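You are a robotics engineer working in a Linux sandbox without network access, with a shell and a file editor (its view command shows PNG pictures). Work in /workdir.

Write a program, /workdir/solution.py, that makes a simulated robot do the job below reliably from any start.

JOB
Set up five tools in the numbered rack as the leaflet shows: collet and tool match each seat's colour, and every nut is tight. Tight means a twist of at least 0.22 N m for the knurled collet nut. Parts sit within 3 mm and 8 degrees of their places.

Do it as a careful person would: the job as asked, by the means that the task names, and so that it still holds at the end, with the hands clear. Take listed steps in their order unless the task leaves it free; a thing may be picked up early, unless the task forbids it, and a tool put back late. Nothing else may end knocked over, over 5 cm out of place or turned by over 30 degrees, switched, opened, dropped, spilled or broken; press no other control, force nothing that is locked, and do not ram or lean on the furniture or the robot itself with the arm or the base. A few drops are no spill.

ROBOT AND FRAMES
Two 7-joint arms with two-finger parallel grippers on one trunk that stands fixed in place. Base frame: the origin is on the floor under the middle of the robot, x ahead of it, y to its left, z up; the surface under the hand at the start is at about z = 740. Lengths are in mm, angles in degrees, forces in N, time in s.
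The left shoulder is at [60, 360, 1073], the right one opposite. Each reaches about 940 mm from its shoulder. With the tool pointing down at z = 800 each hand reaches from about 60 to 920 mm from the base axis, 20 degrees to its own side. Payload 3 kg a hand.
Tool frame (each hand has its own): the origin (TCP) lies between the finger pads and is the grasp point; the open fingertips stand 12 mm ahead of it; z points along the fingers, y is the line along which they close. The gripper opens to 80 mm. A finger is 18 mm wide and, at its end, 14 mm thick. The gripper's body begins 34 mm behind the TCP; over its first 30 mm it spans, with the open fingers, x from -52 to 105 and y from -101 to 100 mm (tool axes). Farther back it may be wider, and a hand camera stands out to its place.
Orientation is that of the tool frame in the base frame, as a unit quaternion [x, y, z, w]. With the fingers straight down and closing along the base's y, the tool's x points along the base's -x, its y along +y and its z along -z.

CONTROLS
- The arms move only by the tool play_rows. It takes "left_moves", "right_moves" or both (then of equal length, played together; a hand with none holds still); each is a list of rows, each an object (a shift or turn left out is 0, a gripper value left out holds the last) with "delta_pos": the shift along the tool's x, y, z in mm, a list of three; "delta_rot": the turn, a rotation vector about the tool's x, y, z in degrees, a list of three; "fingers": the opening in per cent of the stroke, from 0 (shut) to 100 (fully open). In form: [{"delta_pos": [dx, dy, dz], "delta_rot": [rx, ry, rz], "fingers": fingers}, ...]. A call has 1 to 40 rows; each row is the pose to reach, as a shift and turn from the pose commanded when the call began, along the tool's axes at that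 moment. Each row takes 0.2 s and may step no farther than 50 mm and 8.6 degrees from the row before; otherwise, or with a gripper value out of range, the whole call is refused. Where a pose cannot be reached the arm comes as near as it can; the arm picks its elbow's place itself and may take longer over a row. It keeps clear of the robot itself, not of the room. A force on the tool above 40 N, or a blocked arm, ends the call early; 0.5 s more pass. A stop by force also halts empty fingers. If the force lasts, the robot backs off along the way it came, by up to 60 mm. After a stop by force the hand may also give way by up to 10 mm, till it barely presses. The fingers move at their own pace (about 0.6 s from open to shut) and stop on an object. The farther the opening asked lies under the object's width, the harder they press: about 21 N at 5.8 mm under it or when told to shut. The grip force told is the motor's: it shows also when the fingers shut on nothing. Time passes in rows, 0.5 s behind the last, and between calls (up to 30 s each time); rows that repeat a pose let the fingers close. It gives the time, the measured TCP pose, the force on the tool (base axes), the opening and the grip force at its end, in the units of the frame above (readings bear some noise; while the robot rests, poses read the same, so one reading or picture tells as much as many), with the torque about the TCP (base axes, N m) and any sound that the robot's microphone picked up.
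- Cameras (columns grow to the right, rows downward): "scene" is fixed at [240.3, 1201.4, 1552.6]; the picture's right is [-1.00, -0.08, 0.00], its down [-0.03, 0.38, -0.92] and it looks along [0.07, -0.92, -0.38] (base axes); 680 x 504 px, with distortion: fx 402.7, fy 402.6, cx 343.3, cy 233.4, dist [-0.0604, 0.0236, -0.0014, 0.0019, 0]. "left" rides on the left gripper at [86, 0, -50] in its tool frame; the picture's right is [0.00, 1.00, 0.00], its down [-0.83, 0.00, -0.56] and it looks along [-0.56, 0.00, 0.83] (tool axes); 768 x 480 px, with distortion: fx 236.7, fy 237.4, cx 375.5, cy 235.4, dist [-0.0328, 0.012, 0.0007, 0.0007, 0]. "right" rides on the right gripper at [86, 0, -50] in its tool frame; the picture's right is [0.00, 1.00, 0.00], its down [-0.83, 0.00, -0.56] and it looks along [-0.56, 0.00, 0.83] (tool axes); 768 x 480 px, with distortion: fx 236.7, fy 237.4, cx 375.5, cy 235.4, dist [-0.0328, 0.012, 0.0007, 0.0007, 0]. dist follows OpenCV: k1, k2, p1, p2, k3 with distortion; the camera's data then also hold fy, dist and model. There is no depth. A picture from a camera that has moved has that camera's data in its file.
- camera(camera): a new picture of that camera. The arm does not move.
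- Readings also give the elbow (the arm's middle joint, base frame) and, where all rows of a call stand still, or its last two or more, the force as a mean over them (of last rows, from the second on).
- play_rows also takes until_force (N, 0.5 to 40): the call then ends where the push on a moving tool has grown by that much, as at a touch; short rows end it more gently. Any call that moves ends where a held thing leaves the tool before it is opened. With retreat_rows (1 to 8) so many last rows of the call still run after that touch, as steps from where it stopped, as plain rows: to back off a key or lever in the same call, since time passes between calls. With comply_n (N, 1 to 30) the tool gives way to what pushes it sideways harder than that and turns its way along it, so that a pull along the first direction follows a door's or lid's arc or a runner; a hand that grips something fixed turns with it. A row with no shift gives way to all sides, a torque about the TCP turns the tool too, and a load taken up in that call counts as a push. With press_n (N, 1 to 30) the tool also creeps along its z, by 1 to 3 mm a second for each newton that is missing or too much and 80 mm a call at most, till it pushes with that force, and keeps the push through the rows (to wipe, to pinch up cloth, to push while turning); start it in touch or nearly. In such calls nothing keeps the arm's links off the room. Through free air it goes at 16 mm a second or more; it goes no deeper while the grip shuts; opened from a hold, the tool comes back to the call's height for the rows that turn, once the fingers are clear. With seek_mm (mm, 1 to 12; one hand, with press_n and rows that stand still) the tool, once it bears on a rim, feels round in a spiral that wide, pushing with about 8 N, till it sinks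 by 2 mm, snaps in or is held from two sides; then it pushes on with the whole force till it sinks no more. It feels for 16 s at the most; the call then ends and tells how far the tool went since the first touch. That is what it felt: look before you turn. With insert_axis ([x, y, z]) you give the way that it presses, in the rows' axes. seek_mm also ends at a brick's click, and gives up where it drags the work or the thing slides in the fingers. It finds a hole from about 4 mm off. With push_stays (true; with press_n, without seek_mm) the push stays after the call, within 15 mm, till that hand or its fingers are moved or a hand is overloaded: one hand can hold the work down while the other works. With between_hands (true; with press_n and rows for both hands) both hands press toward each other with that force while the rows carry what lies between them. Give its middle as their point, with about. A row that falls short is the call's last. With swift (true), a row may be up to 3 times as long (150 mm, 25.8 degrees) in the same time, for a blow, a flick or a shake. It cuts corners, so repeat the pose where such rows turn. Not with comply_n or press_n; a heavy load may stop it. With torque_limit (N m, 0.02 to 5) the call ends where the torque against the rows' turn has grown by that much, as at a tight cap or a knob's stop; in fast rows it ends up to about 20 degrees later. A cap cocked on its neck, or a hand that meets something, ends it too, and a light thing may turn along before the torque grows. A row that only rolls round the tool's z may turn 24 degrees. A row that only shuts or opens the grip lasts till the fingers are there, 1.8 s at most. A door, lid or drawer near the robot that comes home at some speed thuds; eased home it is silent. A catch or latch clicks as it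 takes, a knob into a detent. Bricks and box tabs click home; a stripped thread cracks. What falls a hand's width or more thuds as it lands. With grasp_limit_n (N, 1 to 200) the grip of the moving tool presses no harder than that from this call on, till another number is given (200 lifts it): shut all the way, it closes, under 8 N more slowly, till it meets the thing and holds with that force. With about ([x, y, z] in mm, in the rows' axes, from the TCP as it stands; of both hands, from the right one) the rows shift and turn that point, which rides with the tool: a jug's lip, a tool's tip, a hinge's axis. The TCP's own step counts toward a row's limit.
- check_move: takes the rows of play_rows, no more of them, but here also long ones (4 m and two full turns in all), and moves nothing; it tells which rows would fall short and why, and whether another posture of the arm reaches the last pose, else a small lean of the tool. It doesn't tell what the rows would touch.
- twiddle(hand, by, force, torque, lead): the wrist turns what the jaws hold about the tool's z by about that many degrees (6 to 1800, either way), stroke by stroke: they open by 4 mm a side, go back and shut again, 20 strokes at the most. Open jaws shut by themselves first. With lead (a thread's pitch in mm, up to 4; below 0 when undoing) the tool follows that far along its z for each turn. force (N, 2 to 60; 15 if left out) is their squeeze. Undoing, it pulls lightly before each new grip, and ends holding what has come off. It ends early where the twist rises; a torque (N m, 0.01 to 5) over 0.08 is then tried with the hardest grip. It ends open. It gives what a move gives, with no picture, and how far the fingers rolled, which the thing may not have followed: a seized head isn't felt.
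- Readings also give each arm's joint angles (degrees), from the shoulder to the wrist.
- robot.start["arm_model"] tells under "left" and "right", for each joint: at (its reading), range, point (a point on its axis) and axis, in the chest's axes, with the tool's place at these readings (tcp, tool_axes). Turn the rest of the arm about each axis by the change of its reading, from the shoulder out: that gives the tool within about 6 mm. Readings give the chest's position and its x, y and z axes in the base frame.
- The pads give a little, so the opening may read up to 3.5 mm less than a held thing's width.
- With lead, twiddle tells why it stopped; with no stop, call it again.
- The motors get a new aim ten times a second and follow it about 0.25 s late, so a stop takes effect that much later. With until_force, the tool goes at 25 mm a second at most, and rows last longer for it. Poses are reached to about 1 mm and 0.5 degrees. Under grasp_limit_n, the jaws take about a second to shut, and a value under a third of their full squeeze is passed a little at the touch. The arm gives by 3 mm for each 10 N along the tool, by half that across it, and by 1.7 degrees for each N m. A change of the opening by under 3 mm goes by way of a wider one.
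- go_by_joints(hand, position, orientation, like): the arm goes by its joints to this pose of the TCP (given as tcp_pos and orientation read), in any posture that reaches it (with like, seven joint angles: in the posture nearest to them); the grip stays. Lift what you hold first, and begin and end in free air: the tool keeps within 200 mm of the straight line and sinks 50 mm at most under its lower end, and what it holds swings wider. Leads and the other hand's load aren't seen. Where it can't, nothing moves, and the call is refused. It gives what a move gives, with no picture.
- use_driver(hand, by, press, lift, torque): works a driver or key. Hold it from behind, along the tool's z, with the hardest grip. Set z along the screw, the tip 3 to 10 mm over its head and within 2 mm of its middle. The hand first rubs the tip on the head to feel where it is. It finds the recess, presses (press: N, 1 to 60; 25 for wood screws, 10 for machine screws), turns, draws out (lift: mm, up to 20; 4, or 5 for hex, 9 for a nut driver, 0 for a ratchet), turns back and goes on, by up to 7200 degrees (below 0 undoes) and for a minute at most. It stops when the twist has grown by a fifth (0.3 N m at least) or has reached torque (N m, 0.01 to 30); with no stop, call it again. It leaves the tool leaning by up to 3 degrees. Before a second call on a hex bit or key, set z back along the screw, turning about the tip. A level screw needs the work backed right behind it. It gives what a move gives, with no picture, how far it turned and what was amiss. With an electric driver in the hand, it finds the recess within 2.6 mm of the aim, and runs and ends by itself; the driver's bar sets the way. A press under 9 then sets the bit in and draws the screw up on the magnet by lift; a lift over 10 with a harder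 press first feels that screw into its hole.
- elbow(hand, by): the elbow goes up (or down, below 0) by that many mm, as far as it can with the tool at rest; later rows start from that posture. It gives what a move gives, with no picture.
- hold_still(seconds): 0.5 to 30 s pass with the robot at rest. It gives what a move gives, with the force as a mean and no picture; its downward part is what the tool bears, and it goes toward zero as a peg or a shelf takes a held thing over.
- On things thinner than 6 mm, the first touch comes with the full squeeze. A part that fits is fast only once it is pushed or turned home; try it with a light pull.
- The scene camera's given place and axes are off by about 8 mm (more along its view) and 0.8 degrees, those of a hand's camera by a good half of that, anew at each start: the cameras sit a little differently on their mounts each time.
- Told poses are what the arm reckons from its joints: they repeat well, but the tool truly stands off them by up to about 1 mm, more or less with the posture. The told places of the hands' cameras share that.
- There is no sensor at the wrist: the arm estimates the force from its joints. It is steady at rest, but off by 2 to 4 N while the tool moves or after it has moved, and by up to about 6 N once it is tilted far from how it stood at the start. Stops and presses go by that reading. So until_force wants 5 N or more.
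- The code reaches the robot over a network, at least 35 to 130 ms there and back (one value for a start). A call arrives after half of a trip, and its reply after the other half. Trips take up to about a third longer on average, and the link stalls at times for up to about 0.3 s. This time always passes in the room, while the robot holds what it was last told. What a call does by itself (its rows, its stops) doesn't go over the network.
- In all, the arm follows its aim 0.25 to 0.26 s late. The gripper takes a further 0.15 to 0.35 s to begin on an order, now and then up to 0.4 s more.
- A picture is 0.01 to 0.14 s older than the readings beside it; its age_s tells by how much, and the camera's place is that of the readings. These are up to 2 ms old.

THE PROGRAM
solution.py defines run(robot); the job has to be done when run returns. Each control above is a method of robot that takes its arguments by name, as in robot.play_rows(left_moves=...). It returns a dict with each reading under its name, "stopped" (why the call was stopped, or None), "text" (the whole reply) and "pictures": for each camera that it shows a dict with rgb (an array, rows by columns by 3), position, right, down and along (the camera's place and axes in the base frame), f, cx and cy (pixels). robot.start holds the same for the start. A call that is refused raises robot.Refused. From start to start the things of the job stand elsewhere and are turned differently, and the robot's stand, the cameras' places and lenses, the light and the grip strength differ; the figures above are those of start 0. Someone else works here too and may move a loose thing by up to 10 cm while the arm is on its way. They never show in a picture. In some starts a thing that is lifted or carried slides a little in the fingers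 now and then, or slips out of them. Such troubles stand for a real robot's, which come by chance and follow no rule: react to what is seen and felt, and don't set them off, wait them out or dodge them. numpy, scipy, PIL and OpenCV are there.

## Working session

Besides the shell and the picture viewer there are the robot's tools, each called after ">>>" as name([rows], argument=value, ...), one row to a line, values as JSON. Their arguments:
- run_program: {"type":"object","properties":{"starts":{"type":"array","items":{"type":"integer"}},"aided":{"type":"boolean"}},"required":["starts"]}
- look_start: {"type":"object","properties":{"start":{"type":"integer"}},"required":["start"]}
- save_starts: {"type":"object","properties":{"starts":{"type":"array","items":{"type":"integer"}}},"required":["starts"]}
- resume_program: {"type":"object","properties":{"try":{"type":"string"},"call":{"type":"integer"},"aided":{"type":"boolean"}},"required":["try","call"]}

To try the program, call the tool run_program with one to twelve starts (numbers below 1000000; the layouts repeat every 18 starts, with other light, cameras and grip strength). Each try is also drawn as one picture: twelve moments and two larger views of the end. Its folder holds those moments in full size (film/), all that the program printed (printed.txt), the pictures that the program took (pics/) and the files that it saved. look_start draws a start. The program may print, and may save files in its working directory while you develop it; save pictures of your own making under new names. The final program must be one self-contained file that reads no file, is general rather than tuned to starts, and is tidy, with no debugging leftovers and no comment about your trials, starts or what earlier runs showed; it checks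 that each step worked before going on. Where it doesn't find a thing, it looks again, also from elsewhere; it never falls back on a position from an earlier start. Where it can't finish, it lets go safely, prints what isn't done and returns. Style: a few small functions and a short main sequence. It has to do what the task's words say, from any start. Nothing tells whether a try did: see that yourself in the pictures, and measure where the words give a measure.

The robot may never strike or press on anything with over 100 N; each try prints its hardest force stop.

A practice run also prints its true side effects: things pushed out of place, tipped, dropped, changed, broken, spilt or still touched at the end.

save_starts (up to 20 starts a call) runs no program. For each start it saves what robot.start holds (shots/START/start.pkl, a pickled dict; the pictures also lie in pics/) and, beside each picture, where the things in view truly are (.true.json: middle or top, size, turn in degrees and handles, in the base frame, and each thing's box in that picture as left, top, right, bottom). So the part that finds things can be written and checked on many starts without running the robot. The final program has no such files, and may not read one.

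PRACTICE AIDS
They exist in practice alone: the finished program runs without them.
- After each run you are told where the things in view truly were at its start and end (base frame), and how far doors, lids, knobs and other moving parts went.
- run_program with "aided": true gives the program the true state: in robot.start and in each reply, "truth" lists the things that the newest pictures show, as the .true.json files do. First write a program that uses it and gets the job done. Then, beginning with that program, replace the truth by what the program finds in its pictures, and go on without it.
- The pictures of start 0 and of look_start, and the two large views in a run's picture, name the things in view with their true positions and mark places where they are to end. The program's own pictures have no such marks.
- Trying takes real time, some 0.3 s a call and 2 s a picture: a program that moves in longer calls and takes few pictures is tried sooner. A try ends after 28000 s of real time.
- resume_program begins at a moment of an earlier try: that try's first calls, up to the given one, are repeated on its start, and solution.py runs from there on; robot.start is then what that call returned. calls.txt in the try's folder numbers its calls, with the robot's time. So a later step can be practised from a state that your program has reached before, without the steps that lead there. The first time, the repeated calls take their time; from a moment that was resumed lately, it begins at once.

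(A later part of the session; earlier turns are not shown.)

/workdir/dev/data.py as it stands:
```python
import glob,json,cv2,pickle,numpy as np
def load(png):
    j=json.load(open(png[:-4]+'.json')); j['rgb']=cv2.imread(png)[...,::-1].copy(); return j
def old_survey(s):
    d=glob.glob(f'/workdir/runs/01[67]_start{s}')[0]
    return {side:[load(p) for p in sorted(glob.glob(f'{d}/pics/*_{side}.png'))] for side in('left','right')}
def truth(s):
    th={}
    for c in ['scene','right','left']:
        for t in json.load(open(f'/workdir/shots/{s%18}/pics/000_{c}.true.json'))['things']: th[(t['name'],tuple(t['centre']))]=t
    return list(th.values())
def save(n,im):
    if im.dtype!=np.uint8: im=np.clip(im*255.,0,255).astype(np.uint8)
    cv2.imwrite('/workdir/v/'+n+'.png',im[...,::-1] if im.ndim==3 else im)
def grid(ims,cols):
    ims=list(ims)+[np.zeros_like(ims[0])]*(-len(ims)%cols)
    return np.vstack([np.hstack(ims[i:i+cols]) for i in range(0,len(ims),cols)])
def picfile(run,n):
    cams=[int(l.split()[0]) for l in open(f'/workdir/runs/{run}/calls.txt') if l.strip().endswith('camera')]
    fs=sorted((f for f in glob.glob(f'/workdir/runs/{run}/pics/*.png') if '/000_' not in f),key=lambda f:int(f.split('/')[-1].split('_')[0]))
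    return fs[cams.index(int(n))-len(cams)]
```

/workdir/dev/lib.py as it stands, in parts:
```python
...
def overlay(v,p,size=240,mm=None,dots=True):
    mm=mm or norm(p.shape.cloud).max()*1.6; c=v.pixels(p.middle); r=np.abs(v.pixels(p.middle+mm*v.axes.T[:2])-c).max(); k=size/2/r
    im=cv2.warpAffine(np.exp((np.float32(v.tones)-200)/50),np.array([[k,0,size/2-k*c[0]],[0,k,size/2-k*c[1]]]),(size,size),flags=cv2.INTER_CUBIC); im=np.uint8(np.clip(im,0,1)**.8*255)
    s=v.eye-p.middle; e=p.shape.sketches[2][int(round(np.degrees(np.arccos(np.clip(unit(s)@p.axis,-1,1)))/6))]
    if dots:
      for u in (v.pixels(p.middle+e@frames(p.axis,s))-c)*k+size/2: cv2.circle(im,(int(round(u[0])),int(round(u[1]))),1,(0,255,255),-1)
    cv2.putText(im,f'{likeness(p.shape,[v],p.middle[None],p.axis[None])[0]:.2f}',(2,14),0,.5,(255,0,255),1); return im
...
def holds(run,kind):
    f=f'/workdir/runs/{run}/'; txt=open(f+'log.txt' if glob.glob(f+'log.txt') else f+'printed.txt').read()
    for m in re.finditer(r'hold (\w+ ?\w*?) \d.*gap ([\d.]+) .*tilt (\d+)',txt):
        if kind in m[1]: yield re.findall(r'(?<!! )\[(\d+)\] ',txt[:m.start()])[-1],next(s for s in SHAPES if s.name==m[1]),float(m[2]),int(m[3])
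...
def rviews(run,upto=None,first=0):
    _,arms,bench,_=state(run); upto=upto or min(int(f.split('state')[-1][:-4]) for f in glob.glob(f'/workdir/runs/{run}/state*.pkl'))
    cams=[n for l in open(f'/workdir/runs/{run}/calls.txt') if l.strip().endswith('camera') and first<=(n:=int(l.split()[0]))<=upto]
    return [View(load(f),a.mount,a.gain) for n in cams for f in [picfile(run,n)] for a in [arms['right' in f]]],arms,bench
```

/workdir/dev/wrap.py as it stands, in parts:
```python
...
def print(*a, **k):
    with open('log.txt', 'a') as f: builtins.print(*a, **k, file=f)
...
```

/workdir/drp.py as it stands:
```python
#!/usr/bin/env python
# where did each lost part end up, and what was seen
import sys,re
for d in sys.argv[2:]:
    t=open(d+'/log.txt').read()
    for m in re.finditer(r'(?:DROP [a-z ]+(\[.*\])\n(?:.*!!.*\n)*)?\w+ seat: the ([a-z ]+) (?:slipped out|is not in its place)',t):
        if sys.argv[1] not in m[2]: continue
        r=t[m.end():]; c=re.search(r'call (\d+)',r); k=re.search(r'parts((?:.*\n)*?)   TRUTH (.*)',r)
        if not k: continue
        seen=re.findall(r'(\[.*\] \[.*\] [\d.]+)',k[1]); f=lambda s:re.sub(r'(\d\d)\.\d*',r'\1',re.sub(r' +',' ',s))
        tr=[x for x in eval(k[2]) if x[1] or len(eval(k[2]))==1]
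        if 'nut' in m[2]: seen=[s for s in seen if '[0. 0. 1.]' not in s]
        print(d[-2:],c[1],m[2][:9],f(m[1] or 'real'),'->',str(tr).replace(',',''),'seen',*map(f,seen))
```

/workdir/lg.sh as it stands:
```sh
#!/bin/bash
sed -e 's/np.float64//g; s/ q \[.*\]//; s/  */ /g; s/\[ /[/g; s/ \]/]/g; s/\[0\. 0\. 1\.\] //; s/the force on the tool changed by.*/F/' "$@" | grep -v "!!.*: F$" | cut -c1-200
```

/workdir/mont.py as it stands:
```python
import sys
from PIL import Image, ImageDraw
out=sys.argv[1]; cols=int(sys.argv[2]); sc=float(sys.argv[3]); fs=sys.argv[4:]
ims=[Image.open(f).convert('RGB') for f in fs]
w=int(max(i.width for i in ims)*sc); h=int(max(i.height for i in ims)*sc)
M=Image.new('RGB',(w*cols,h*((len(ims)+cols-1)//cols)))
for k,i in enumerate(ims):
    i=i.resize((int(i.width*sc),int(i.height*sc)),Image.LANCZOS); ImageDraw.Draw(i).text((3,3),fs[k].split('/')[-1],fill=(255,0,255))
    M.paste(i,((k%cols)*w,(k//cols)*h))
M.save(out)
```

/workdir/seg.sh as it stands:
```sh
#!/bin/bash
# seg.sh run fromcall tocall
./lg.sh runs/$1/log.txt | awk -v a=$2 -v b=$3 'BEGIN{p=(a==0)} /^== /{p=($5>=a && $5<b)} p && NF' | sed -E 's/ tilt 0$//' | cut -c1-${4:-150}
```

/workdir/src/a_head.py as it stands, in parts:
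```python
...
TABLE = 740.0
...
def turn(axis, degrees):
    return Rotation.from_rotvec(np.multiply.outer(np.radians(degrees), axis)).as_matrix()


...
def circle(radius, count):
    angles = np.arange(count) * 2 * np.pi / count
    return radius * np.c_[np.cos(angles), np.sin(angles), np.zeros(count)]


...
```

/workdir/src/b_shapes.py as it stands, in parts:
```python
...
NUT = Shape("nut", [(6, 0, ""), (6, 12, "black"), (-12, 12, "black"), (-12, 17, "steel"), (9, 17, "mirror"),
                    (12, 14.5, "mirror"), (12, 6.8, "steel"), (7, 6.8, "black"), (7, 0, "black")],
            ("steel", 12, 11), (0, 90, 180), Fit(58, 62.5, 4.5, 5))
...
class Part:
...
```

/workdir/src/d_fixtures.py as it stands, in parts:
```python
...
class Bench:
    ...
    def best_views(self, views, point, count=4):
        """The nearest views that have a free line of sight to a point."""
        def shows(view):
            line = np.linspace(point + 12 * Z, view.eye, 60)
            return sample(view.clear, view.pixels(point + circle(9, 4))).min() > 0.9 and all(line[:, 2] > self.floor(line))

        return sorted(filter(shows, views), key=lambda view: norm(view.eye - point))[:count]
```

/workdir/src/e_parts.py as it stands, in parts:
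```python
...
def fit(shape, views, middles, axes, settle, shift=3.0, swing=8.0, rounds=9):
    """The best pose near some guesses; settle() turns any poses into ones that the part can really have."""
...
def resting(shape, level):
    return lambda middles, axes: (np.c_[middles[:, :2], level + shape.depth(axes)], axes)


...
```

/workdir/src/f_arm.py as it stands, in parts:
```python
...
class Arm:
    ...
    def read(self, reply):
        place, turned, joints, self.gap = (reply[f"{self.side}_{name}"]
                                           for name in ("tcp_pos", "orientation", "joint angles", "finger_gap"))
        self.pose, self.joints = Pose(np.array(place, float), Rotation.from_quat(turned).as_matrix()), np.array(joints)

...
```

```bash
cd /workdir; ./seg.sh 028_start67 666 9999 170 | head -90
```

```text
== fit_nut red call 666 t 1247 real 1694
[668] [670] inspect nut [670.48 -13.17 752.] 0.68 moved [0.68 -0.83 0.] | err [-0.5 -0.2 0.]
take nut left width 33+11 gap 32.3 lean -20 skew 0.00 cost 2.0 off [-0.29 0.26 0.48] z [-0.34 -0.06 -0.94]
 !! [677] play_rows {'stopped': 'stopped in row 9 (left hand): the held thing left the tool; the commanded pose is now the '}
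red seat: the nut slipped out of the fingers
== fit_nut red call 678 t 1268 real 1710
[680] [682] [684] [686] parts 
 nut [582.7 293.4 777.35] [0.19 0.95 0.24] 0.63
[688] [690] [692] [694] [696] [698] [700] [703] [705] [707] [709] [711] [713] [715] fixture ((0.7633838094770908), Fixture(top=array([655., -175., 758.]), yaw=(-2.2204460
fixture ((0.712476946413517), Fixture(top=array([644. , 409.5, 812.]), yaw=(-2.220446049250313e-16)))
fixture ((1.9202069755410776), Fixture(top=array([818., 47., 740.]), yaw=(2.5)))
parts
[718] [720] [722] [724] [726] [728] [730] [733] [735] [737] [739] [741] [743] [745] fixture ((0.7689059041440487), Fixture(top=array([655., -175., 758.]), yaw=(0.09999999
fixture ((0.6843367889523506), Fixture(top=array([644. , 410.5, 812.]), yaw=(-2.220446049250313e-16)))
fixture ((1.9431165871210396), Fixture(top=array([819., 46., 740.]), yaw=(2.5)))
parts 
 nut [615.75 225.37 759.18] [0.92 0. -0.4] 0.58
[748] [750] inspect nut [610.03 228.12 757.66] [1. -0. 0.06] 0.59 moved [-5.72 2.74 -1.52] | far
dislodge nut credit 0.59
red seat: the fingers can't get at the nut
== fit_nut red call 750 t 1394 real 1830
top False [0.17 0.04 -6.1]
[756] [758] [760] [762] parts 
 nut [548.44 148.21 757.] [-1. 0.04 -0.] 0.60
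[764] [766] inspect nut [547.15 150.2 757.92] [-0.99 0.01 -0.11] 0.45 moved [-1.3 1.98 0.91] | far
red seat: the nut is not where it was seen
== fit_nut red call 766 t 1424 real 1857
[768] [770] [772] [774] parts 
 nut [610.21 310.75 758.38] [0.99 -0.05 0.13] 0.63
[776] [778] inspect nut [602.65 302.36 757.57] [1. -0.08 0.05] 0.30 moved [-7.56 -8.39 -0.81] | far
red seat: the nut is not where it was seen
== fit_nut red call 778 t 1445 real 1879
[780] [782] [784] [786] parts
[788] [790] [792] [794] [796] [798] [800] [803] [805] [807] [809] [811] [813] [815] fixture ((0.7516174372285604), Fixture(top=array([655., -175., 758.]), yaw=(-2.2204460
fixture ((0.6170966476202011), Fixture(top=array([644. , 410.5, 812.]), yaw=(-2.220446049250313e-16)))
fixture ((1.959142301348038), Fixture(top=array([818., 46., 740.]), yaw=(2.3)))
parts
[818] [820] [822] [824] [826] [828] [830] [833] [835] [837] [839] [841] [843] [845] fixture ((0.7667127586901188), Fixture(top=array([655., -174., 758.]), yaw=(-2.2204460
fixture ((0.6257534474134445), Fixture(top=array([644. , 410.5, 812.]), yaw=(-2.220446049250313e-16)))
fixture ((1.9472772545414045), Fixture(top=array([819., 46., 740.]), yaw=(2.5)))
parts 
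 nut [591.14 -3.72 829.68] [-0.85 0.52 -0.08] 0.62
[847] [849] inspect nut [600.88 -9.73 829.62] [-0.98 0.19 -0.07] 0.47 moved [9.74 -6.01 -0.07] | far
red seat: the nut is not where it was seen
== fit_nut red call 849 t 1566 real 1990
[851] [853] [855] [857] parts 
 nut [609.45 -62.69 757.77] [1. 0.02 0.07] 0.61
[859] [861] inspect nut [612.3 -63.01 757.66] [0.98 -0.18 -0.08] 0.54 moved [2.86 -0.32 -0.11] | far
dislodge nut credit 0.54
red seat: the fingers can't get at the nut
== fit_nut red call 861 t 1586 real 2011
[863] [865] [867] [869] parts
[872] [874] [876] [878] [880] [882] [884] [887] [889] [891] [893] [895] [897] [899] fixture ((0.7939683850854635), Fixture(top=array([655., -173., 758.]), yaw=(-0.1000000
fixture ((0.7258910425007343), Fixture(top=array([644. , 409.5, 812.]), yaw=(-2.220446049250313e-16)))
fixture ((1.9102613063296303), Fixture(top=array([818.5, 45.5, 740.]), yaw=(2.5)))
parts
[902] [904] [906] [908] [910] [912] [914] [917] [919] [921] [923] [925] [927] [929] fixture ((0.7973444238305092), Fixture(top=array([655. , -174.5, 758.]), yaw=(-0.10000
fixture ((0.7128563299775124), Fixture(top=array([644. , 409.5, 812.]), yaw=(-2.220446049250313e-16)))
fixture ((1.9231501173926517), Fixture(top=array([818. , 45.5, 740.]), yaw=(2.5)))
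parts 
 nut [615.45 206.56 759.08] [0.94 -0.02 -0.35] 0.58
[932] [934] inspect nut [606.46 209.19 757.63] [1. 0.01 -0.07] 0.57 moved [-8.99 2.63 -1.46] | far
dislodge nut credit 0.57
red seat: the fingers can't get at the nut
== fit_nut red call 934 t 1721 real 2128
[936] [938] [940] [942] parts 
 nut [549.68 254.43 757.39] [-1. -0.02 -0.05] 0.64
[944] [946] inspect nut [545.76 258.23 758.55] [-0.98 -0.01 -0.22] 0.44 moved [-3.91 3.79 1.16] | far
red seat: the nut is not where it was seen
== fit_nut red call 946 t 1742 real 2151
top False [0.47 0.14 -6.2]
[952] [954] [956] [958] parts 
 nut [548.36 109.71 757.17] [-1. 0.08 -0.02] 0.55
[960] [962] [964] [966] [968] [970] [972] [975] [977] [979] [981] [983] [985] [987] fixture ((0.790110501460731), Fixture(top=array([655. , -174.5, 758.]), yaw=(-0.100000
fixture ((0.6774169206619263), Fixture(top=array([644. , 409.5, 812.]), yaw=(-2.220446049250313e-16)))
fixture ((1.906294841610361), Fixture(top=array([818., 46., 740.]), yaw=(2.3)))
parts
[990] [992] [994] [996] [998] [1000] [1002] [1005] [1007] [1009] [1011] [1013] [1015] [1017] fixture ((0.726621825248003), Fixture(top=array([655., -175., 758.]), yaw=(-0
fixture ((0.6235739588737488), Fixture(top=array([644. , 411.5, 812.]), yaw=(-2.220446049250313e-16)))
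fixture ((1.9787864580284804), Fixture(top=array([818., 46., 740.]), yaw=(2.5)))
parts 
 nut [615.55 169.88 759.11] [0.93 0.01 -0.36] 0.57
[1020] [1022] inspect nut [606.66 168.77 757.52] [1. 0.01 -0.06] 0.57 moved [-8.89 -1.11 -1.59] | far
dislodge nut credit 0.57
red seat: the fingers can't get at the nut
== fit_nut red call 1022 t 1881 real 2274
[1024] [1026] [1028] [1030] parts 
 nut [572.84 295.39 760.45] [0.05 0.91 0.41] 0.60
[1032] [1034] [1036] [1038] [1040] [1042] [1044] [1047] [1049] [1051] [1053] [1055] [1057] [1059] fixture ((0.7375653963536024), Fixture(top=array([655., -175., 758.]), y
fixture ((0.5873846262693405), Fixture(top=array([644. , 410.5, 812.]), yaw=(-2.220446049250313e-16)))
```

```bash
cd /workdir; ./seg.sh 028_start54 0 1 | grep nut;  ./seg.sh 028_start54 534 9999 130 | grep -vE "stroke|^hold|fixture|^insert|^top" | head -90
```

```text
 nut [498.6 -16.51 752.] 0.71 
 nut [532.88 -205.97 752.] 0.71 
 nut [637.07 -278.89 752.] 0.70 
 nut [777.07 35.66 752.] 0.66 
 nut [621.04 -336.26 752.] 0.66
== fit_nut blue call 534 t 1022 real 1540
[536] [538] inspect nut [498.65 -16.32 752.] 0.51 moved [0.05 0.19 0.] | far
blue seat: the nut is not where it was seen
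== fit_nut blue call 538 t 1028 real 1546
[540] [542] [544] [546] parts 
 nut [637.07 -278.89 752.] 0.70 
 nut [777.07 35.66 752.] 0.66 
 nut [621.04 -336.26 752.] 0.66 
 nut [498.44 -16.25 752.26] [0.01 0.01 1.] 0.71
[548] [550] inspect nut [498.64 -16.57 752.26] [0.01 0.01 1.] 0.51 moved [0.2 -0.33 0.] | far
blue seat: the nut is not where it was seen
== fit_nut blue call 550 t 1044 real 1563
[552] [554] [556] [558] parts 
 nut [637.07 -278.89 752.] 0.70 
 nut [777.07 35.66 752.] 0.66 
 nut [621.04 -336.26 752.] 0.66 
 nut [498.36 -16.15 752.6] [0.04 -0. 1.] 0.71
parts 
 nut [637.66 -278.62 752.43] [0.02 -0.02 1.] 0.66 
 nut [620.34 -335.98 752.] 0.64 
 nut [286.48 694.28 759.21] [0.02 -0.91 -0.42] 0.65 
 nut [498.28 -15.99 752.67] [0.04 -0. 1.] 0.71
[589] [591] inspect nut [620.11 -335.71 752.] 0.74 moved [-0.22 0.27 0.] | err [-1.9 1.3 0.]
take nut right width 33+11 gap 32.3 lean 0 skew 0.00 cost 0.7 off [-0.12 -0.17 -0.4] z [0. 0. -1.]
 !! [598] play_rows {'stopped': 'stopped in row 13 (right hand): the held thing left the tool; the commanded pose is now th'}
blue seat: the nut slipped out of the fingers
== fit_nut blue call 599 t 1122 real 1639
[601] [603] [605] [607] parts 
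 nut [483.36 -228.88 752.] 0.74 
 nut [637.66 -278.62 752.43] [0.02 -0.02 1.] 0.66 
 nut [286.48 694.28 759.21] [0.02 -0.91 -0.42] 0.65 
 nut [498.2 -15.28 752.25] [0.01 -0.01 1.] 0.73
parts 
 nut [484.54 -228.28 752.62] [-0.03 -0.02 1.] 0.70 
 nut [637.48 -279.56 752.37] [-0. -0.02 1.] 0.70 
 nut [287.13 686.32 759.22] [-0. -0.9 -0.43] 0.68 
 nut [778.68 36.06 752.] 0.54
[639] [641] inspect nut [484.54 -227.21 752.62] [-0.03 -0.02 1.] 0.75 moved [-0.01 1.08 0.] | err [-1.5 0.8 0.6]
take nut right width 33+11 gap 32.6 lean 0 skew 0.00 cost 0.8 off [0.02 -0.41 0.41] z [0.03 0.02 -1.]
== fit_nut green call 683 t 1285 real 1788
[685] [687] inspect nut [637.3 -278.97 752.37] [-0. -0.02 1.] 0.73 moved [-0.18 0.59 0.] | far
take nut right width 33+11 gap 32.6 lean 0 skew 0.00 cost 0.7 off [-0.55 0.86 0.48] z [0. 0.02 -1.]
== fit_nut yellow call 735 t 1394 real 1886
[737] [739] inspect nut [778.11 36.09 752.] 0.70 moved [-0.57 0.03 0.] | err [-0.9 0.1 0.]
take nut left width 33+11 gap 32.3 lean 10 skew 0.00 cost 2.3 off [0.31 0.48 -0.78] z [-0.06 -0.16 -0.98]
== fit_nut red call 786 t 1498 real 1983
[788] [790] inspect nut [279.61 682.67 758.7] [0.16 -0.95 -0.25] 0.39 moved [-7.53 -3.65 -0.52] | far
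red seat: the nut is not where it was seen
== fit_nut red call 790 t 1509 real 1995
[792] [794] [796] [798] parts 
 nut [262.64 819.74 758.98] [0.94 0.09 -0.32] 0.62
parts 
 nut [262.64 819.74 758.98] [0.94 0.09 -0.32] 0.62
[830] [832] inspect nut [269.53 812.28 758.01] [1. 0.04 0.09] 0.50 moved [6.89 -7.46 -0.97] | far
red seat: the nut is not where it was seen
== fit_nut red call 832 t 1581 real 2067
[834] [836] [838] [840] parts 
 nut [214.57 651.63 760.47] [-0.26 0.87 0.42] 0.59
parts 
 nut [214.57 651.63 760.47] [-0.26 0.87 0.42] 0.59
[872] [874] inspect nut [213.65 646.47 759.57] [0.15 0.95 0.26] 0.40 moved [-0.92 -5.16 -0.91] | far
red seat: the nut is not where it was seen
== fit_nut red call 874 t 1655 real 2135
[876] [878] [880] [882] parts 
 nut [261.42 816.21 760.46] [-0.89 -0.17 0.42] 0.61
parts 
 nut [261.42 816.21 760.46] [-0.89 -0.17 0.42] 0.61
[914] [916] inspect nut [269.52 825.28 759.31] [-0.97 -0.02 0.23] 0.41 moved [8.1 9.07 -1.14] | far
red seat: the nut is not where it was seen
== fit_nut red call 916 t 1728 real 2206
[918] [920] [922] [924] parts 
 nut [226.15 659.57 759.62] [-0.02 0.96 0.27] 0.55
parts 
 nut [226.15 659.57 759.62] [-0.02 0.96 0.27] 0.55
[956] [958] inspect nut [225.36 654.89 759.54] [0.14 0.96 0.26] 0.42 moved [-0.79 -4.68 -0.08] | far
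red seat: the nut is not where it was seen
== fit_nut red call 958 t 1801 real 2275
[960] [962] [964] [966] parts
parts 
 nut [642.55 -50.42 829.98] [0.32 0.94 -0.12] 0.68
[998] [1000] inspect nut [645.33 -59.56 830.64] [-0.06 0.97 -0.23] 0.48 moved [2.78 -9.14 0.66] | far
red seat: the nut is not where it was seen
== fit_nut red call 1000 t 1874 real 2344
[1003] [1006] [1008] [1010] parts 
 nut [490.22 -8.94 760.21] [0.82 -0.45 0.37] 0.71
[1014] [1016] inspect nut [491.57 -12.61 760.19] [0.82 -0.44 0.36] 0.39 moved [1.35 -3.67 -0.02] | far
red seat: the nut is not where it was seen
== fit_nut red call 1016 t 1906 real 2367
[1018] [1020] [1022] [1024] parts 
 nut [498.34 -16.19 752.54] [0.01 0.03 1.] 0.71
```

```bash
cd /workdir; cat pm.py; python - <<'EOF'
exec(open('/workdir/dev/lib.py').read())
ims=[]
vs,arms,B=rviews('028_start54',546,536)
p=Part(NUT,np.array([498.6,-16.3,752]),Z)
ims+=[overlay(v,p,200) for v in vs]
vs,arms,B=rviews('028_start67',745,680)
p=Part(NUT,np.array([777.,91,757]),turn(Z,84)@X)
bv=B.best_views(vs,p.middle,6)
q=fit(NUT,bv[:4],np.tile(p.middle,(24,1)),circle(1,24),resting(NUT,TABLE)); print(q.middle,q.axis,q.score)
ims+=[overlay(v,q,200) for v in bv]
save('a',grid(ims,6))
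EOF
```

```text
# pm.py run cols scale calls...
import sys,subprocess; sys.path.insert(0,'/workdir/dev')
from data import *
subprocess.run(['python','/workdir/mont.py','/workdir/v/a.png',sys.argv[2],sys.argv[3]]+[picfile(sys.argv[1],n) if n.isdigit() else f'/workdir/runs/{sys.argv[1]}/{n}' for n in sys.argv[4:]])
[779.06  91.01 758.75] [-0.96  0.07 -0.26] 0.3839710393590746
```

View /workdir/v/a.png

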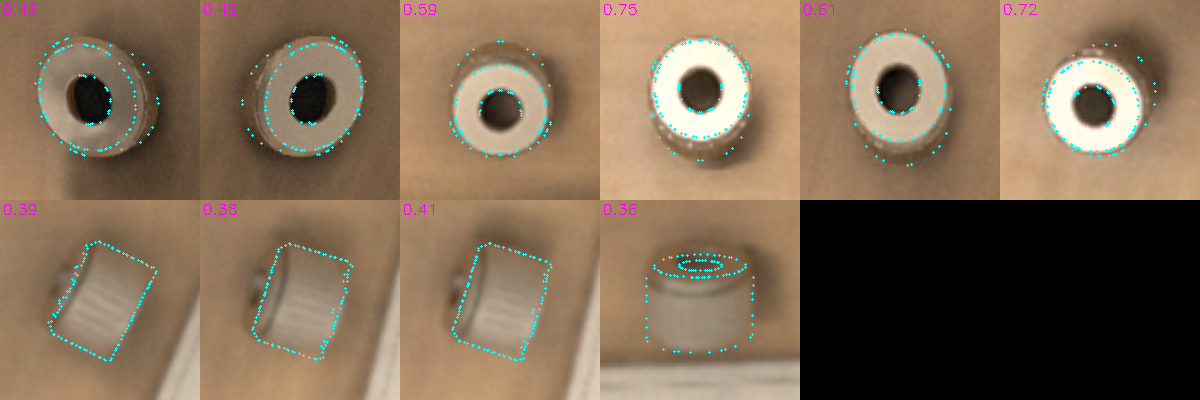

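```bash
cd /workdir; ls runs/028_start67 runs/028_start67/pics | head -60 | tr '\n' ' '; echo; cat runs/028_start67/pics/100_*.json | head -c 900; echo; ./drp.py nut runs/027_* | cut -c1-170; ./seg.sh 028_start57 376 640 150 | grep -vE "fixture|^hold" | head -70
```

```text
runs/028_start67: calls.txt film film.png log.txt pics printed.txt solution.py state1022.pkl state128.pkl state141.pkl state195.pkl state240.pkl state288.pkl state307.pkl state326.pkl state345.pkl state364.pkl state383.pkl state402.pkl state422.pkl state441.pkl state461.pkl state480.pkl state526.pkl state54.pkl state573.pkl state619.pkl state666.pkl state678.pkl state750.pkl state766.pkl state778.pkl state83.pkl state849.pkl state861.pkl state934.pkl state946.pkl  runs/028_start67/pics: 000_left.json 000_left.png 000_right.json 000_right.png 000_scene.json 000_scene.png 004_left.json 004_left.png 006_left.json 006_left.png 008_left.json 008_left.png 011_left.json 011_left.png 013_left.json 013_left.png 015_left.json 015_left.png 018_left.json 018_left.png 

57 2088 nut [ 580 -202 972] -> [([507 -504 752] 180 -65.0)] seen [557 -40 758] [-0.98 0.07 -0.2 ] 0.62
58 912 nut [713 -98 871 ] -> [] seen
58 1001 nut [580 -23 956] -> [([864 -206 752] 0 -165.0)] seen [ 605 -104 757] [ 1. 0.02 -0. ] 0.62
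58 1348 nut [431 -0.6 812] -> [([864 -206 752] 0 -165.0)] seen [ 605 -104 757] [ 1. 0.02 -0. ] 0.62
58 1698 nut [579 -24 956] -> [([864 -206 752] 0 -165.0)] seen [ 585 -144 760] [ 0.14 -0.93 0.34] 0.61 [557 156 757] [-0.99 0.01 -0.12] 0.61
59 1172 nut [ 629 -199 962] -> [] seen [601 -26 760] [-0.85 0.41 0.33] 0.60
59 2339 nut real -> [] seen [258 -84 757] [-0.03 1. 0.01] 0.60
59 2843 nut [ 628 -126 962] -> [([626 -120 909] 52 -179.0)] seen [287 58 757] [0.11 0.99 0.03] 0.59 [ 606 -193 758] [-0.99 0.03 -0.15] 0.59
61 828 nut [579 -48 962] -> [] seen [557 134 758 ] [-0.98 -0.03 -0.19] 0.62 [569 132 831] [ 0.25 -0.85 -0.47] 0.53
61 1070 nut [435 13 821] -> [] seen [259 -73 759] [ 0.17 0.8 -0.58] 0.58 [578 274 775 ] [ 0. 1. -0.01] 0.57
62 2514 nut [582 142 969] -> [] seen [548 243 757] [-1. 0.01 -0.06] 0.62
63 856 nut [ 642 -161 897] -> [] seen [813 -78 759] [-0.91 -0. -0.42] 0.56
63 953 nut [591 99 978] -> [] seen [ 642 -209 771] [0.06 0.08 1. ] 0.73 [609 271 757] [ 0.99 -0.11 0.06] 0.63
65 1348 nut [706 -95 903] -> [] seen
== fit_tool white call 376 t 694 real 1128
[378] [380] inspect white tool [559.02 -351.25 781.5] 0.60 moved [0.09 -0.74 0.] | err [0. -0.2 0.5]
take white tool right width 10+11 gap 9.2 lean 0 skew 0.00 cost 0.2 off [0.58 -0.69 0.4] z [0. 0. -1.]
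insert white tool nudge [0. 0. 0.] off [1.58 0.63 43.5] gap 9.0
insert white tool nudge [-1.22 0.44 0.] off [-1.22 1.03 42.9] gap 9.2
insert white tool nudge [1.22 -0.44 0.] off [1.68 -0.27 39.4] gap 9.2
insert white tool nudge [0. 0. 0.] off [0.48 0.23 39.5] gap 9.2
insert white tool nudge [0.4 1.1 0.] off [1.88 0.53 39.1] gap 9.2
insert white tool nudge [-0.4 -1.1 0.] off [0.68 -0.37 38.6] gap 9.2
insert white tool nudge [-1.22 0.44 0.] off [-1.12 0.93 28.7] gap 9.2
insert white tool nudge [1.22 -0.44 0.] off [0.78 0.13 0.2] gap 9.2
[414] there white tool 0.28 | far
top False [0.63 -0.17 -6.3]
white seat: the white tool is not in its place
== fit_tool white call 417 t 757 real 1240
top False [0.43 0.03 -5.7]
[422] [424] [426] [428] parts
parts
parts 
 white tool [561.87 -162.09 817.33] [0.98 0.21 -0.01] 0.57
[490] [492] inspect white tool [562.75 -161.69 817.02] [0.98 0.2 0.] 0.57 moved [0.89 0.4 -0.31] | err [1.8 0.3 0.] tilt 90
dislodge white tool credit 0.57 -1.4493898525654614 right 80 [659.81 -161.69 838.81] [-0.97 0. -0.26] [0.26 -0. -0.97] [-18. 0. 0.]
[498] [500] [502] [504] parts 
 white tool [554.21 -162.21 817.44] [0.98 0.21 -0.01] 0.55
parts 
 white tool [862.04 -7.88 819.59] [-0.66 0.75 0.07] 0.55
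[536] [538] inspect white tool [866.94 -9.81 821.68] [-0.45 0.89 -0.13] 0.37 moved [4.9 -1.92 2.09] | far
white seat: the white tool is not where it was seen
== fit_tool white call 538 t 1002 real 1547
[540] !! [541] play_rows {'right hand out of reach, approached as far as the arm can': 'row 2 (row 2: the arm is stretched; short by 12.0 mm and 2.0 d
white seat: the right arm finds no way
== fit_tool white call 543 t 1012 real 1552
parts 
 white tool [608.51 -24.92 831.75] [-0.46 0.78 -0.42] 0.66
[575] [577] inspect white tool [597.87 -11.27 830.01] [-0.33 0.87 -0.37] 0.41 moved [-10.64 13.64 -1.74] | far
white seat: the white tool is not where it was seen
== fit_tool white call 577 t 1078 real 1616
[579] [581] [583] [585] parts
parts 
 white tool [581.28 152.03 754.09] [-0.37 0.89 -0.26] 0.50
[618] [620] inspect white tool [574.95 146.73 755.52] [-0.07 0.95 -0.3] 0.36 moved [-6.33 -5.3 1.44] | far
white seat: the white tool is not where it was seen
== fit_tool white call 620 t 1163 real 1692
[622] [624] [626] [628] parts
parts 
 white tool [859.79 -34.38 820.38] [0.38 0.92 0.09] 0.62
[659] [661] inspect white tool [861.62 -32.92 817.33] [0.31 0.95 0.01] 0.39 moved [1.83 1.46 -3.05] | far
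white seat: the white tool is not where it was seencat: 'runs/028_start67/pics/100_*.json': No such file or directory
```

```bash
cd /workdir; ls runs/027_start57/pics | grep -c true; for k in collet tool nut holder; do echo -n "$k: "; cat runs/02[5-8]_*/log.txt | grep -E "^insert.* $k|^insert $k|^take" | awk '/^take/{if(n)h[n]++; n=0; next}{n++}END{for(i in h)printf "%s×%s ", i,h[i]; print ""}'; done; for d in runs/02[5-8]_*; do grep -E "^insert.*(tool|collet)|^take|^==" $d/log.txt | awk -v d=$d '/^==/{c=$5} /^take/{if(n>1)print substr(d,6),cc,t,s; n=0; s=""; cc=c; t=$2" "$3" lean "$10; next} /^insert/{n++; sub(/.*off \[/,""); sub(/\].*/,""); s=s" "$3}'; done; ./seg.sh 028_start57 661 830 150 | grep -vE "fixture|^hold" | head -40
```

```text
0
collet: 1×93 3×1 45×1 
tool: 1×74 2×1 3×4 8×1 13×1 
nut: 1×70 45×39 
holder: 1×116 2×1 17×2 35×1 45×1 
027_start58 332 green collet lean -65  12.47 12.77 0.37
027_start58 610 white tool lean 70  31.44 31.24 31.24 31.54 31.44 31.34 31.14 31.44 31.54 31.24 31.44 31.24 -0.56
027_start58 781 green tool lean 70  31.33 -0.17
027_start62 2414 yellow tool lean 0  29.1 29.2 0.6
027_start63 349 green collet lean -65  13.12 13.52 12.12 13.12 13.02 13.82 13.12 12.82 13.12 13.62 12.12 12.72 13.82 10.82 13.52 13.72 11.22 12.42 13.22 12.92 13.52 12.82 12.82 13.12 13.82 11.42 12.72 12.92 13.92 13.32 10.52 13.32 13.92 12.42 13.82 13.62 13.42 11.22 12.42 13.32 13.72 11.52 13.32 13.52 2.72
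027_start65 764 yellow tool lean 0  29. 29.3 -0.3
028_start54 351 white tool lean -70  33.58 33.48 1.68
028_start57 376 white tool lean 0  43.5 42.9 39.4 39.5 39.1 38.6 28.7 0.2
028_start57 830 blue tool lean 0  43.4 43.3 11.2
== fit_tool white call 661 t 1242 real 1769
[663] [665] [667] [669] parts 
 white tool [536.15 -279.28 781.5] 0.47
[671] [673] inspect white tool [539.37 -283.43 781.5] 0.19 moved [3.22 -4.14 0.] | far
white seat: the white tool is not where it was seen
== fit_tool white call 673 t 1261 real 1785
[675] [677] [679] [681] parts
parts
parts 
 white tool [554.14 -162.31 817.27] [0.98 0.22 -0.01] 0.57
[743] [745] inspect white tool [554.86 -162.25 817.01] [0.98 0.21 0.] 0.57 moved [0.72 0.06 -0.26] | err [1.9 0.7 0.] tilt 90
take white tool right width 9+17 gap 8.7 lean -102 skew 0.26 cost 5.6 off [0.77 -0.33 0.46] z [0.21 -0.01 -0.98]
[761] [763] [765] [767] parts 
 white tool [732.39 -346.09 781.5] 0.59
[769] [771] inspect white tool [738.62 -339.95 781.5] 0.15 moved [6.22 6.15 0.] | far
white seat: the white tool is not where it was seen
== fit_tool white call 771 t 1435 real 1949
[773] [775] [777] [779] parts
parts 
 white tool [430.48 -4.42 745.44] [0.97 -0.23 -0.01] 0.67
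[811] [813] inspect white tool [429.51 -3.37 745.43] [0.97 -0.25 -0.01] 0.69 moved [-0.97 1.05 -0.01] | err [1.5 -0.4 0.4] tilt 90
take white tool right width 10+11 gap 8.7 lean -80 skew 0.00 cost 7.1 off [0.05 -0.1 0.9] z [-0.17 0.04 -0.98]
insert white tool nudge [0. 0. 0.] off [-0.32 0.29 -0.02] gap 8.7
[827] there white tool 0.37 | err [1.3 -1. 0.5]
top True [0.53 0.13 0.3]
```

```bash
cd /workdir; sed -n '376,395p' runs/028_start57/calls.txt | cut -c1-150;  ./seg.sh 028_start57 830 850 150; grep -n "!!" runs/028_start57/log.txt | sed -n 1,12p | cut -c1-220; cat dev/e12.py | head -30
```

```text
376 694.5 s play_rows
377 699.0 s play_rows
378 699.1 s camera
379 700.6 s play_rows
380 700.7 s camera
381 703.3 s play_rows
382 705.3 s play_rows
383 707.2 s play_rows
384 708.4 s play_rows
385 709.8 s play_rows
386 711.4 s play_rows
387 715.0 s play_rows
388 715.8 s play_rows
389 717.0 s play_rows
390 717.7 s play_rows
391 718.5 s play_rows
392 719.6 s play_rows
393 720.4 s play_rows
394 721.2 s play_rows
395 722.4 s play_rows
== fit_tool blue call 830 t 1549 real 2041
[832] [834] inspect blue tool [751.1 -350.72 781.5] 0.69 moved [-0.14 -0.62 0.] | err [0.1 0.3 0.5]
take blue tool right width 7+11 gap 6.4 lean 0 skew 0.00 cost 0.2 off [-0.6 -0.78 -0.5] z [0. 0. -1.]
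insert blue tool nudge [0. 0. 0.] off [0.75 -0.07 43.4] gap 6.2
insert blue tool nudge [1.3 -0. 0.] off [1.75 -0.07 43.3] gap 6.2
insert blue tool nudge [-1.3 0. 0.] off [-1.15 -0.17 11.2] gap 6.2
[852] there blue tool 0.61 | err [0.2 -0. 0.5]
top False [0.45 0.13 2.3]
36:  !! [78] play_rows {'stopped': 'stopped in row 6 (right hand): the force on the tool changed by as much as was asked; the '}
43:  !! [97] play_rows {'stopped': 'stopped in row 6 (right hand): the force on the tool changed by as much as was asked; the '}
50:  !! [123] play_rows {'stopped': 'stopped in row 6 (right hand): the force on the tool changed by as much as was asked; the '}
57:  !! [142] play_rows {'stopped': 'stopped in row 6 (right hand): the force on the tool changed by as much as was asked; the '}
64:  !! [168] play_rows {'stopped': 'stopped in row 7 (right hand): the force on the tool changed by as much as was asked; the '}
78:  !! [200] play_rows {'stopped': 'stopped in row 6 (left hand): the force on the tool changed by as much as was asked; the c'}
85:  !! [227] play_rows {'stopped': 'stopped in row 7 (right hand): the force on the tool changed by as much as was asked; the '}
92:  !! [249] play_rows {'stopped': 'stopped in row 6 (left hand): the force on the tool changed by as much as was asked; the c'}
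140:  !! [389] play_rows {'stopped': 'stopped in row 3 (right hand): the force on the tool changed by as much as was asked; the '}
142:  !! [392] play_rows {'stopped': 'stopped in row 3 (right hand): the force on the tool changed by as much as was asked; the '}
144:  !! [395] play_rows {'stopped': 'stopped in row 3 (right hand): the force on the tool changed by as much as was asked; the '}
146:  !! [399] play_rows {'stopped': 'stopped in row 3 (right hand): the force on the tool changed by as much as was asked; the '}
def run(robot):
    L,R=hands(robot)
    np.set_printoptions(precision=1)
    def e(): return (L.p-L.cp).round(1)
    def re(): return np.degrees(Rot.from_matrix(L.R@L.cR.T).as_rotvec())
    for P in ([600,200,960],[630,-50,960]):
      P=np.array(P,float)
      for rep in range(3):
        L.move(P+[40*rep,30,50],down(0)); L.move(P); o=[e()]; r=[re()]
        for k in range(1,7): L.move(P-Z*k*(4,4,1.2)[rep],step=2); o.append(e()); r.append(re())
        print(*o); print('     rot',*r)
    L.move([1100,200,960]); sh(L,'far'); L.sync(); L.move([700,200,960]); sh(L,'back'); print(re())
    print({k:v for k,v in robot.check_move(left_moves=[{'delta_pos':[-400,0,0]}]).items() if k not in('pictures',) and not k.startswith(('left_','right_'))})
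```

```bash
cd /workdir; cat > solution.py <<'EOF'
import numpy as np
def run(robot):
    print({k: v for k, v in robot.start.items() if k.startswith('right_')})
    r = robot.camera(camera='right')
    print([t for t in r['truth'] if 'white' in t['name']])
    r = robot.camera(camera='left')
    print([t for t in r['truth'] if 'white' in t['name']])
EOF
```

```text
(no output)
```

>>> resume_program(try="028_start57", call=387, aided=true)

```text
start 57: the program ran to its end; ended at 715 s after 2 calls; force stops 0; side effects: tl tool4 is still touched; picture: runs/029_start57/film.png
truly, at the start (base frame, mm): tool holder middle [718.0, 85.0, 760.0], turned 161.0 degrees; red collet middle [469.0, -255.0, 756.0], turned 62.0 degrees; red banded ball mill middle [655.0, -351.0, 781.0], turned -90.0 degrees; tool holder middle [404.0, 50.0, 762.0], turned -18.0 degrees; yellow collet middle [664.0, -56.0, 756.0], turned -121.0 degrees; yellow banded spot drill middle [607.0, -351.0, 781.0], turned -90.0 degrees; tool holder middle [465.0, 164.0, 762.0], turned 84.0 degrees; green collet middle [586.0, -424.0, 756.0], turned -14.0 degrees; green banded chamfer mill middle [703.0, -351.0, 781.0], turned -90.0 degrees; tool holder middle [818.0, 245.0, 762.0], turned 51.0 degrees; blue collet middle [680.0, -131.0, 756.0], turned -28.0 degrees; blue banded twist drill middle [751.0, -351.0, 781.0], turned -90.0 degrees; tool holder middle [795.0, 381.0, 762.0], turned 154.0 degrees; white collet middle [472.0, -38.0, 756.0], turned -85.0 degrees; white banded end mill middle [559.0, -351.0, 781.0], turned -90.0 degrees; knurled collet nut middle [490.0, -431.0, 752.0], turned -46.0 degrees
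truly, at the end (base frame, mm): tool holder middle [580.0, -124.0, 807.0], turned 90.0 degrees; red collet middle [580.0, 97.0, 862.0], turned 61.0 degrees; red banded ball mill middle [655.0, -351.0, 781.0], turned -90.0 degrees; tool holder middle [580.0, -198.0, 807.0], turned -89.0 degrees; yellow collet middle [580.0, 23.0, 862.0], turned -132.0 degrees; yellow banded spot drill middle [607.0, -351.0, 781.0], turned -90.0 degrees; tool holder middle [580.0, -50.0, 807.0], turned 90.0 degrees; green collet middle [580.0, -50.0, 862.0], turned -13.0 degrees; green banded chamfer mill middle [703.0, -351.0, 781.0], turned -90.0 degrees; tool holder middle [580.0, 98.0, 807.0], turned 90.0 degrees; blue collet middle [580.0, -125.0, 862.0], turned -27.0 degrees; blue banded twist drill middle [751.0, -351.0, 781.0], turned -90.0 degrees; tool holder middle [580.0, 24.0, 807.0], turned 90.0 degrees; white collet middle [580.0, -198.0, 862.0], turned -85.0 degrees; white banded end mill middle [579.0, -200.0, 915.0], turned -96.0 degrees; knurled collet nut middle [490.0, -431.0, 752.0], turned -46.0 degrees
{'right_tcp_pos': [581.7, -199.8, 956.5], 'right_orientation': [0.985, -0.173, -0.001, -0.002], 'right_wrist_force': [-0.1, -1.5, 7.5], 'right_torque': [-0.13, -0.08, -0.34], 'right_finger_gap': 9.0, 'right_grip_force': 26.0, 'right_joint angles': [49.1, 9.7, -32.5, 126.3, 7.5, 45.7, -148.4], 'right_elbow': [173.1, -297.0, 1373.0]}
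[{'name': 'white collet', 'centre': [580.0, -198.0, 862.0], 'size': [19.0, 19.0, 32.0], 'yaw': -85.0, 'tilt': 0, 'foot_top_z': [846.0, 878.0]}, {'name': 'white banded end mill', 'centre': [579.0, -200.0, 915.0], 'size': [10.0, 10.0, 75.0], 'yaw': -96.0, 'tilt': 4, 'foot_top_z': [878.0, 953.0]}]
[{'name': 'white collet', 'centre': [580.0, -198.0, 862.0], 'size': [19.0, 19.0, 32.0], 'yaw': -85.0, 'tilt': 0, 'foot_top_z': [846.0, 878.0]}, {'name': 'white banded end mill', 'centre': [579.0, -200.0, 915.0], 'size': [10.0, 10.0, 75.0], 'yaw': -96.0, 'tilt': 4, 'foot_top_z': [878.0, 953.0]}]
```

```bash
cd /workdir; grep -c "hold [a-z]* tool" runs/0*/log.txt | grep -v ":0" | tr '\n' ' '; cat dev/t_hold.py; python - <<'EOF'
exec(open('/workdir/dev/lib.py').read())
ims=[]
for r in ['025_start36','025_start49','026_start55']:
  for kind in ('tool','collet'):
    for n,sh,gap,t in list(holds(r,kind))[:(5 if kind=='tool' else 1)]:
        ims.append(cv2.resize(load(picfile(r,n))['rgb'][170:370,325:425],None,fx=2,fy=2,interpolation=cv2.INTER_CUBIC))
ims=ims[:11]+[cv2.resize(load(sorted(glob.glob('/workdir/runs/029_start57/pics/*right.png'))[-1])['rgb'][170:370,325:425],None,fx=2,fy=2,interpolation=cv2.INTER_CUBIC)]
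save('a',grid(ims,6))
EOF
```

```text
runs/020_start21/log.txt:5 runs/025_start48/log.txt:5 runs/025_start52/log.txt:1 runs/026_start55/log.txt:5 runs/026_start60/log.txt:5 runs/026_start64/log.txt:5 runs/026_start70/log.txt:5 runs/027_start57/log.txt:2 runs/027_start58/log.txt:6 runs/027_start59/log.txt:4 runs/027_start61/log.txt:4 runs/027_start62/log.txt:3 runs/027_start63/log.txt:4 runs/027_start65/log.txt:4 from lib import *
ims=[]
for run in('019_start29','019_start21'):
  for n,sh,gap,tilt in holds(run,'holder'):
    if run[-2:]=='29' and 146<int(n)<172: continue
    arm=armat(run,n,gap); v=arm.view(); P=arm.pose; leans=np.arange(-90,91,3); t=time.time()
    sh_=lattice([-3,-1.5,0,1.5,3],[0],[-3,-1.5,0,1.5,3]).reshape(-1,3); ax=np.array([pinch(HOLDER,48,l,24).held.axis for l in leans])
    M=(-48*ax[:,None]+sh_).reshape(-1,3); A=np.repeat(ax,len(sh_),0)
    S=likeness(HOLDER,[v],P.place+M@P.axes.T,A@P.axes.T).reshape(len(leans),-1); b=S.max(1); i=b.argmax(); j=S[i].argmax()
    p=P.outside(Part(HOLDER,-48*ax[i]+sh_[j],ax[i]))
    print(n,'lean',leans[i],sh_[j],f'{b[i]:.2f} next {b[abs(leans-leans[i])>10].max():.2f} tilt {np.degrees(np.arccos(p.axis[2])):.0f} true {tilt}'); ims.append(overlay(v,p,180,70))
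save('a',grid(ims,8))
```

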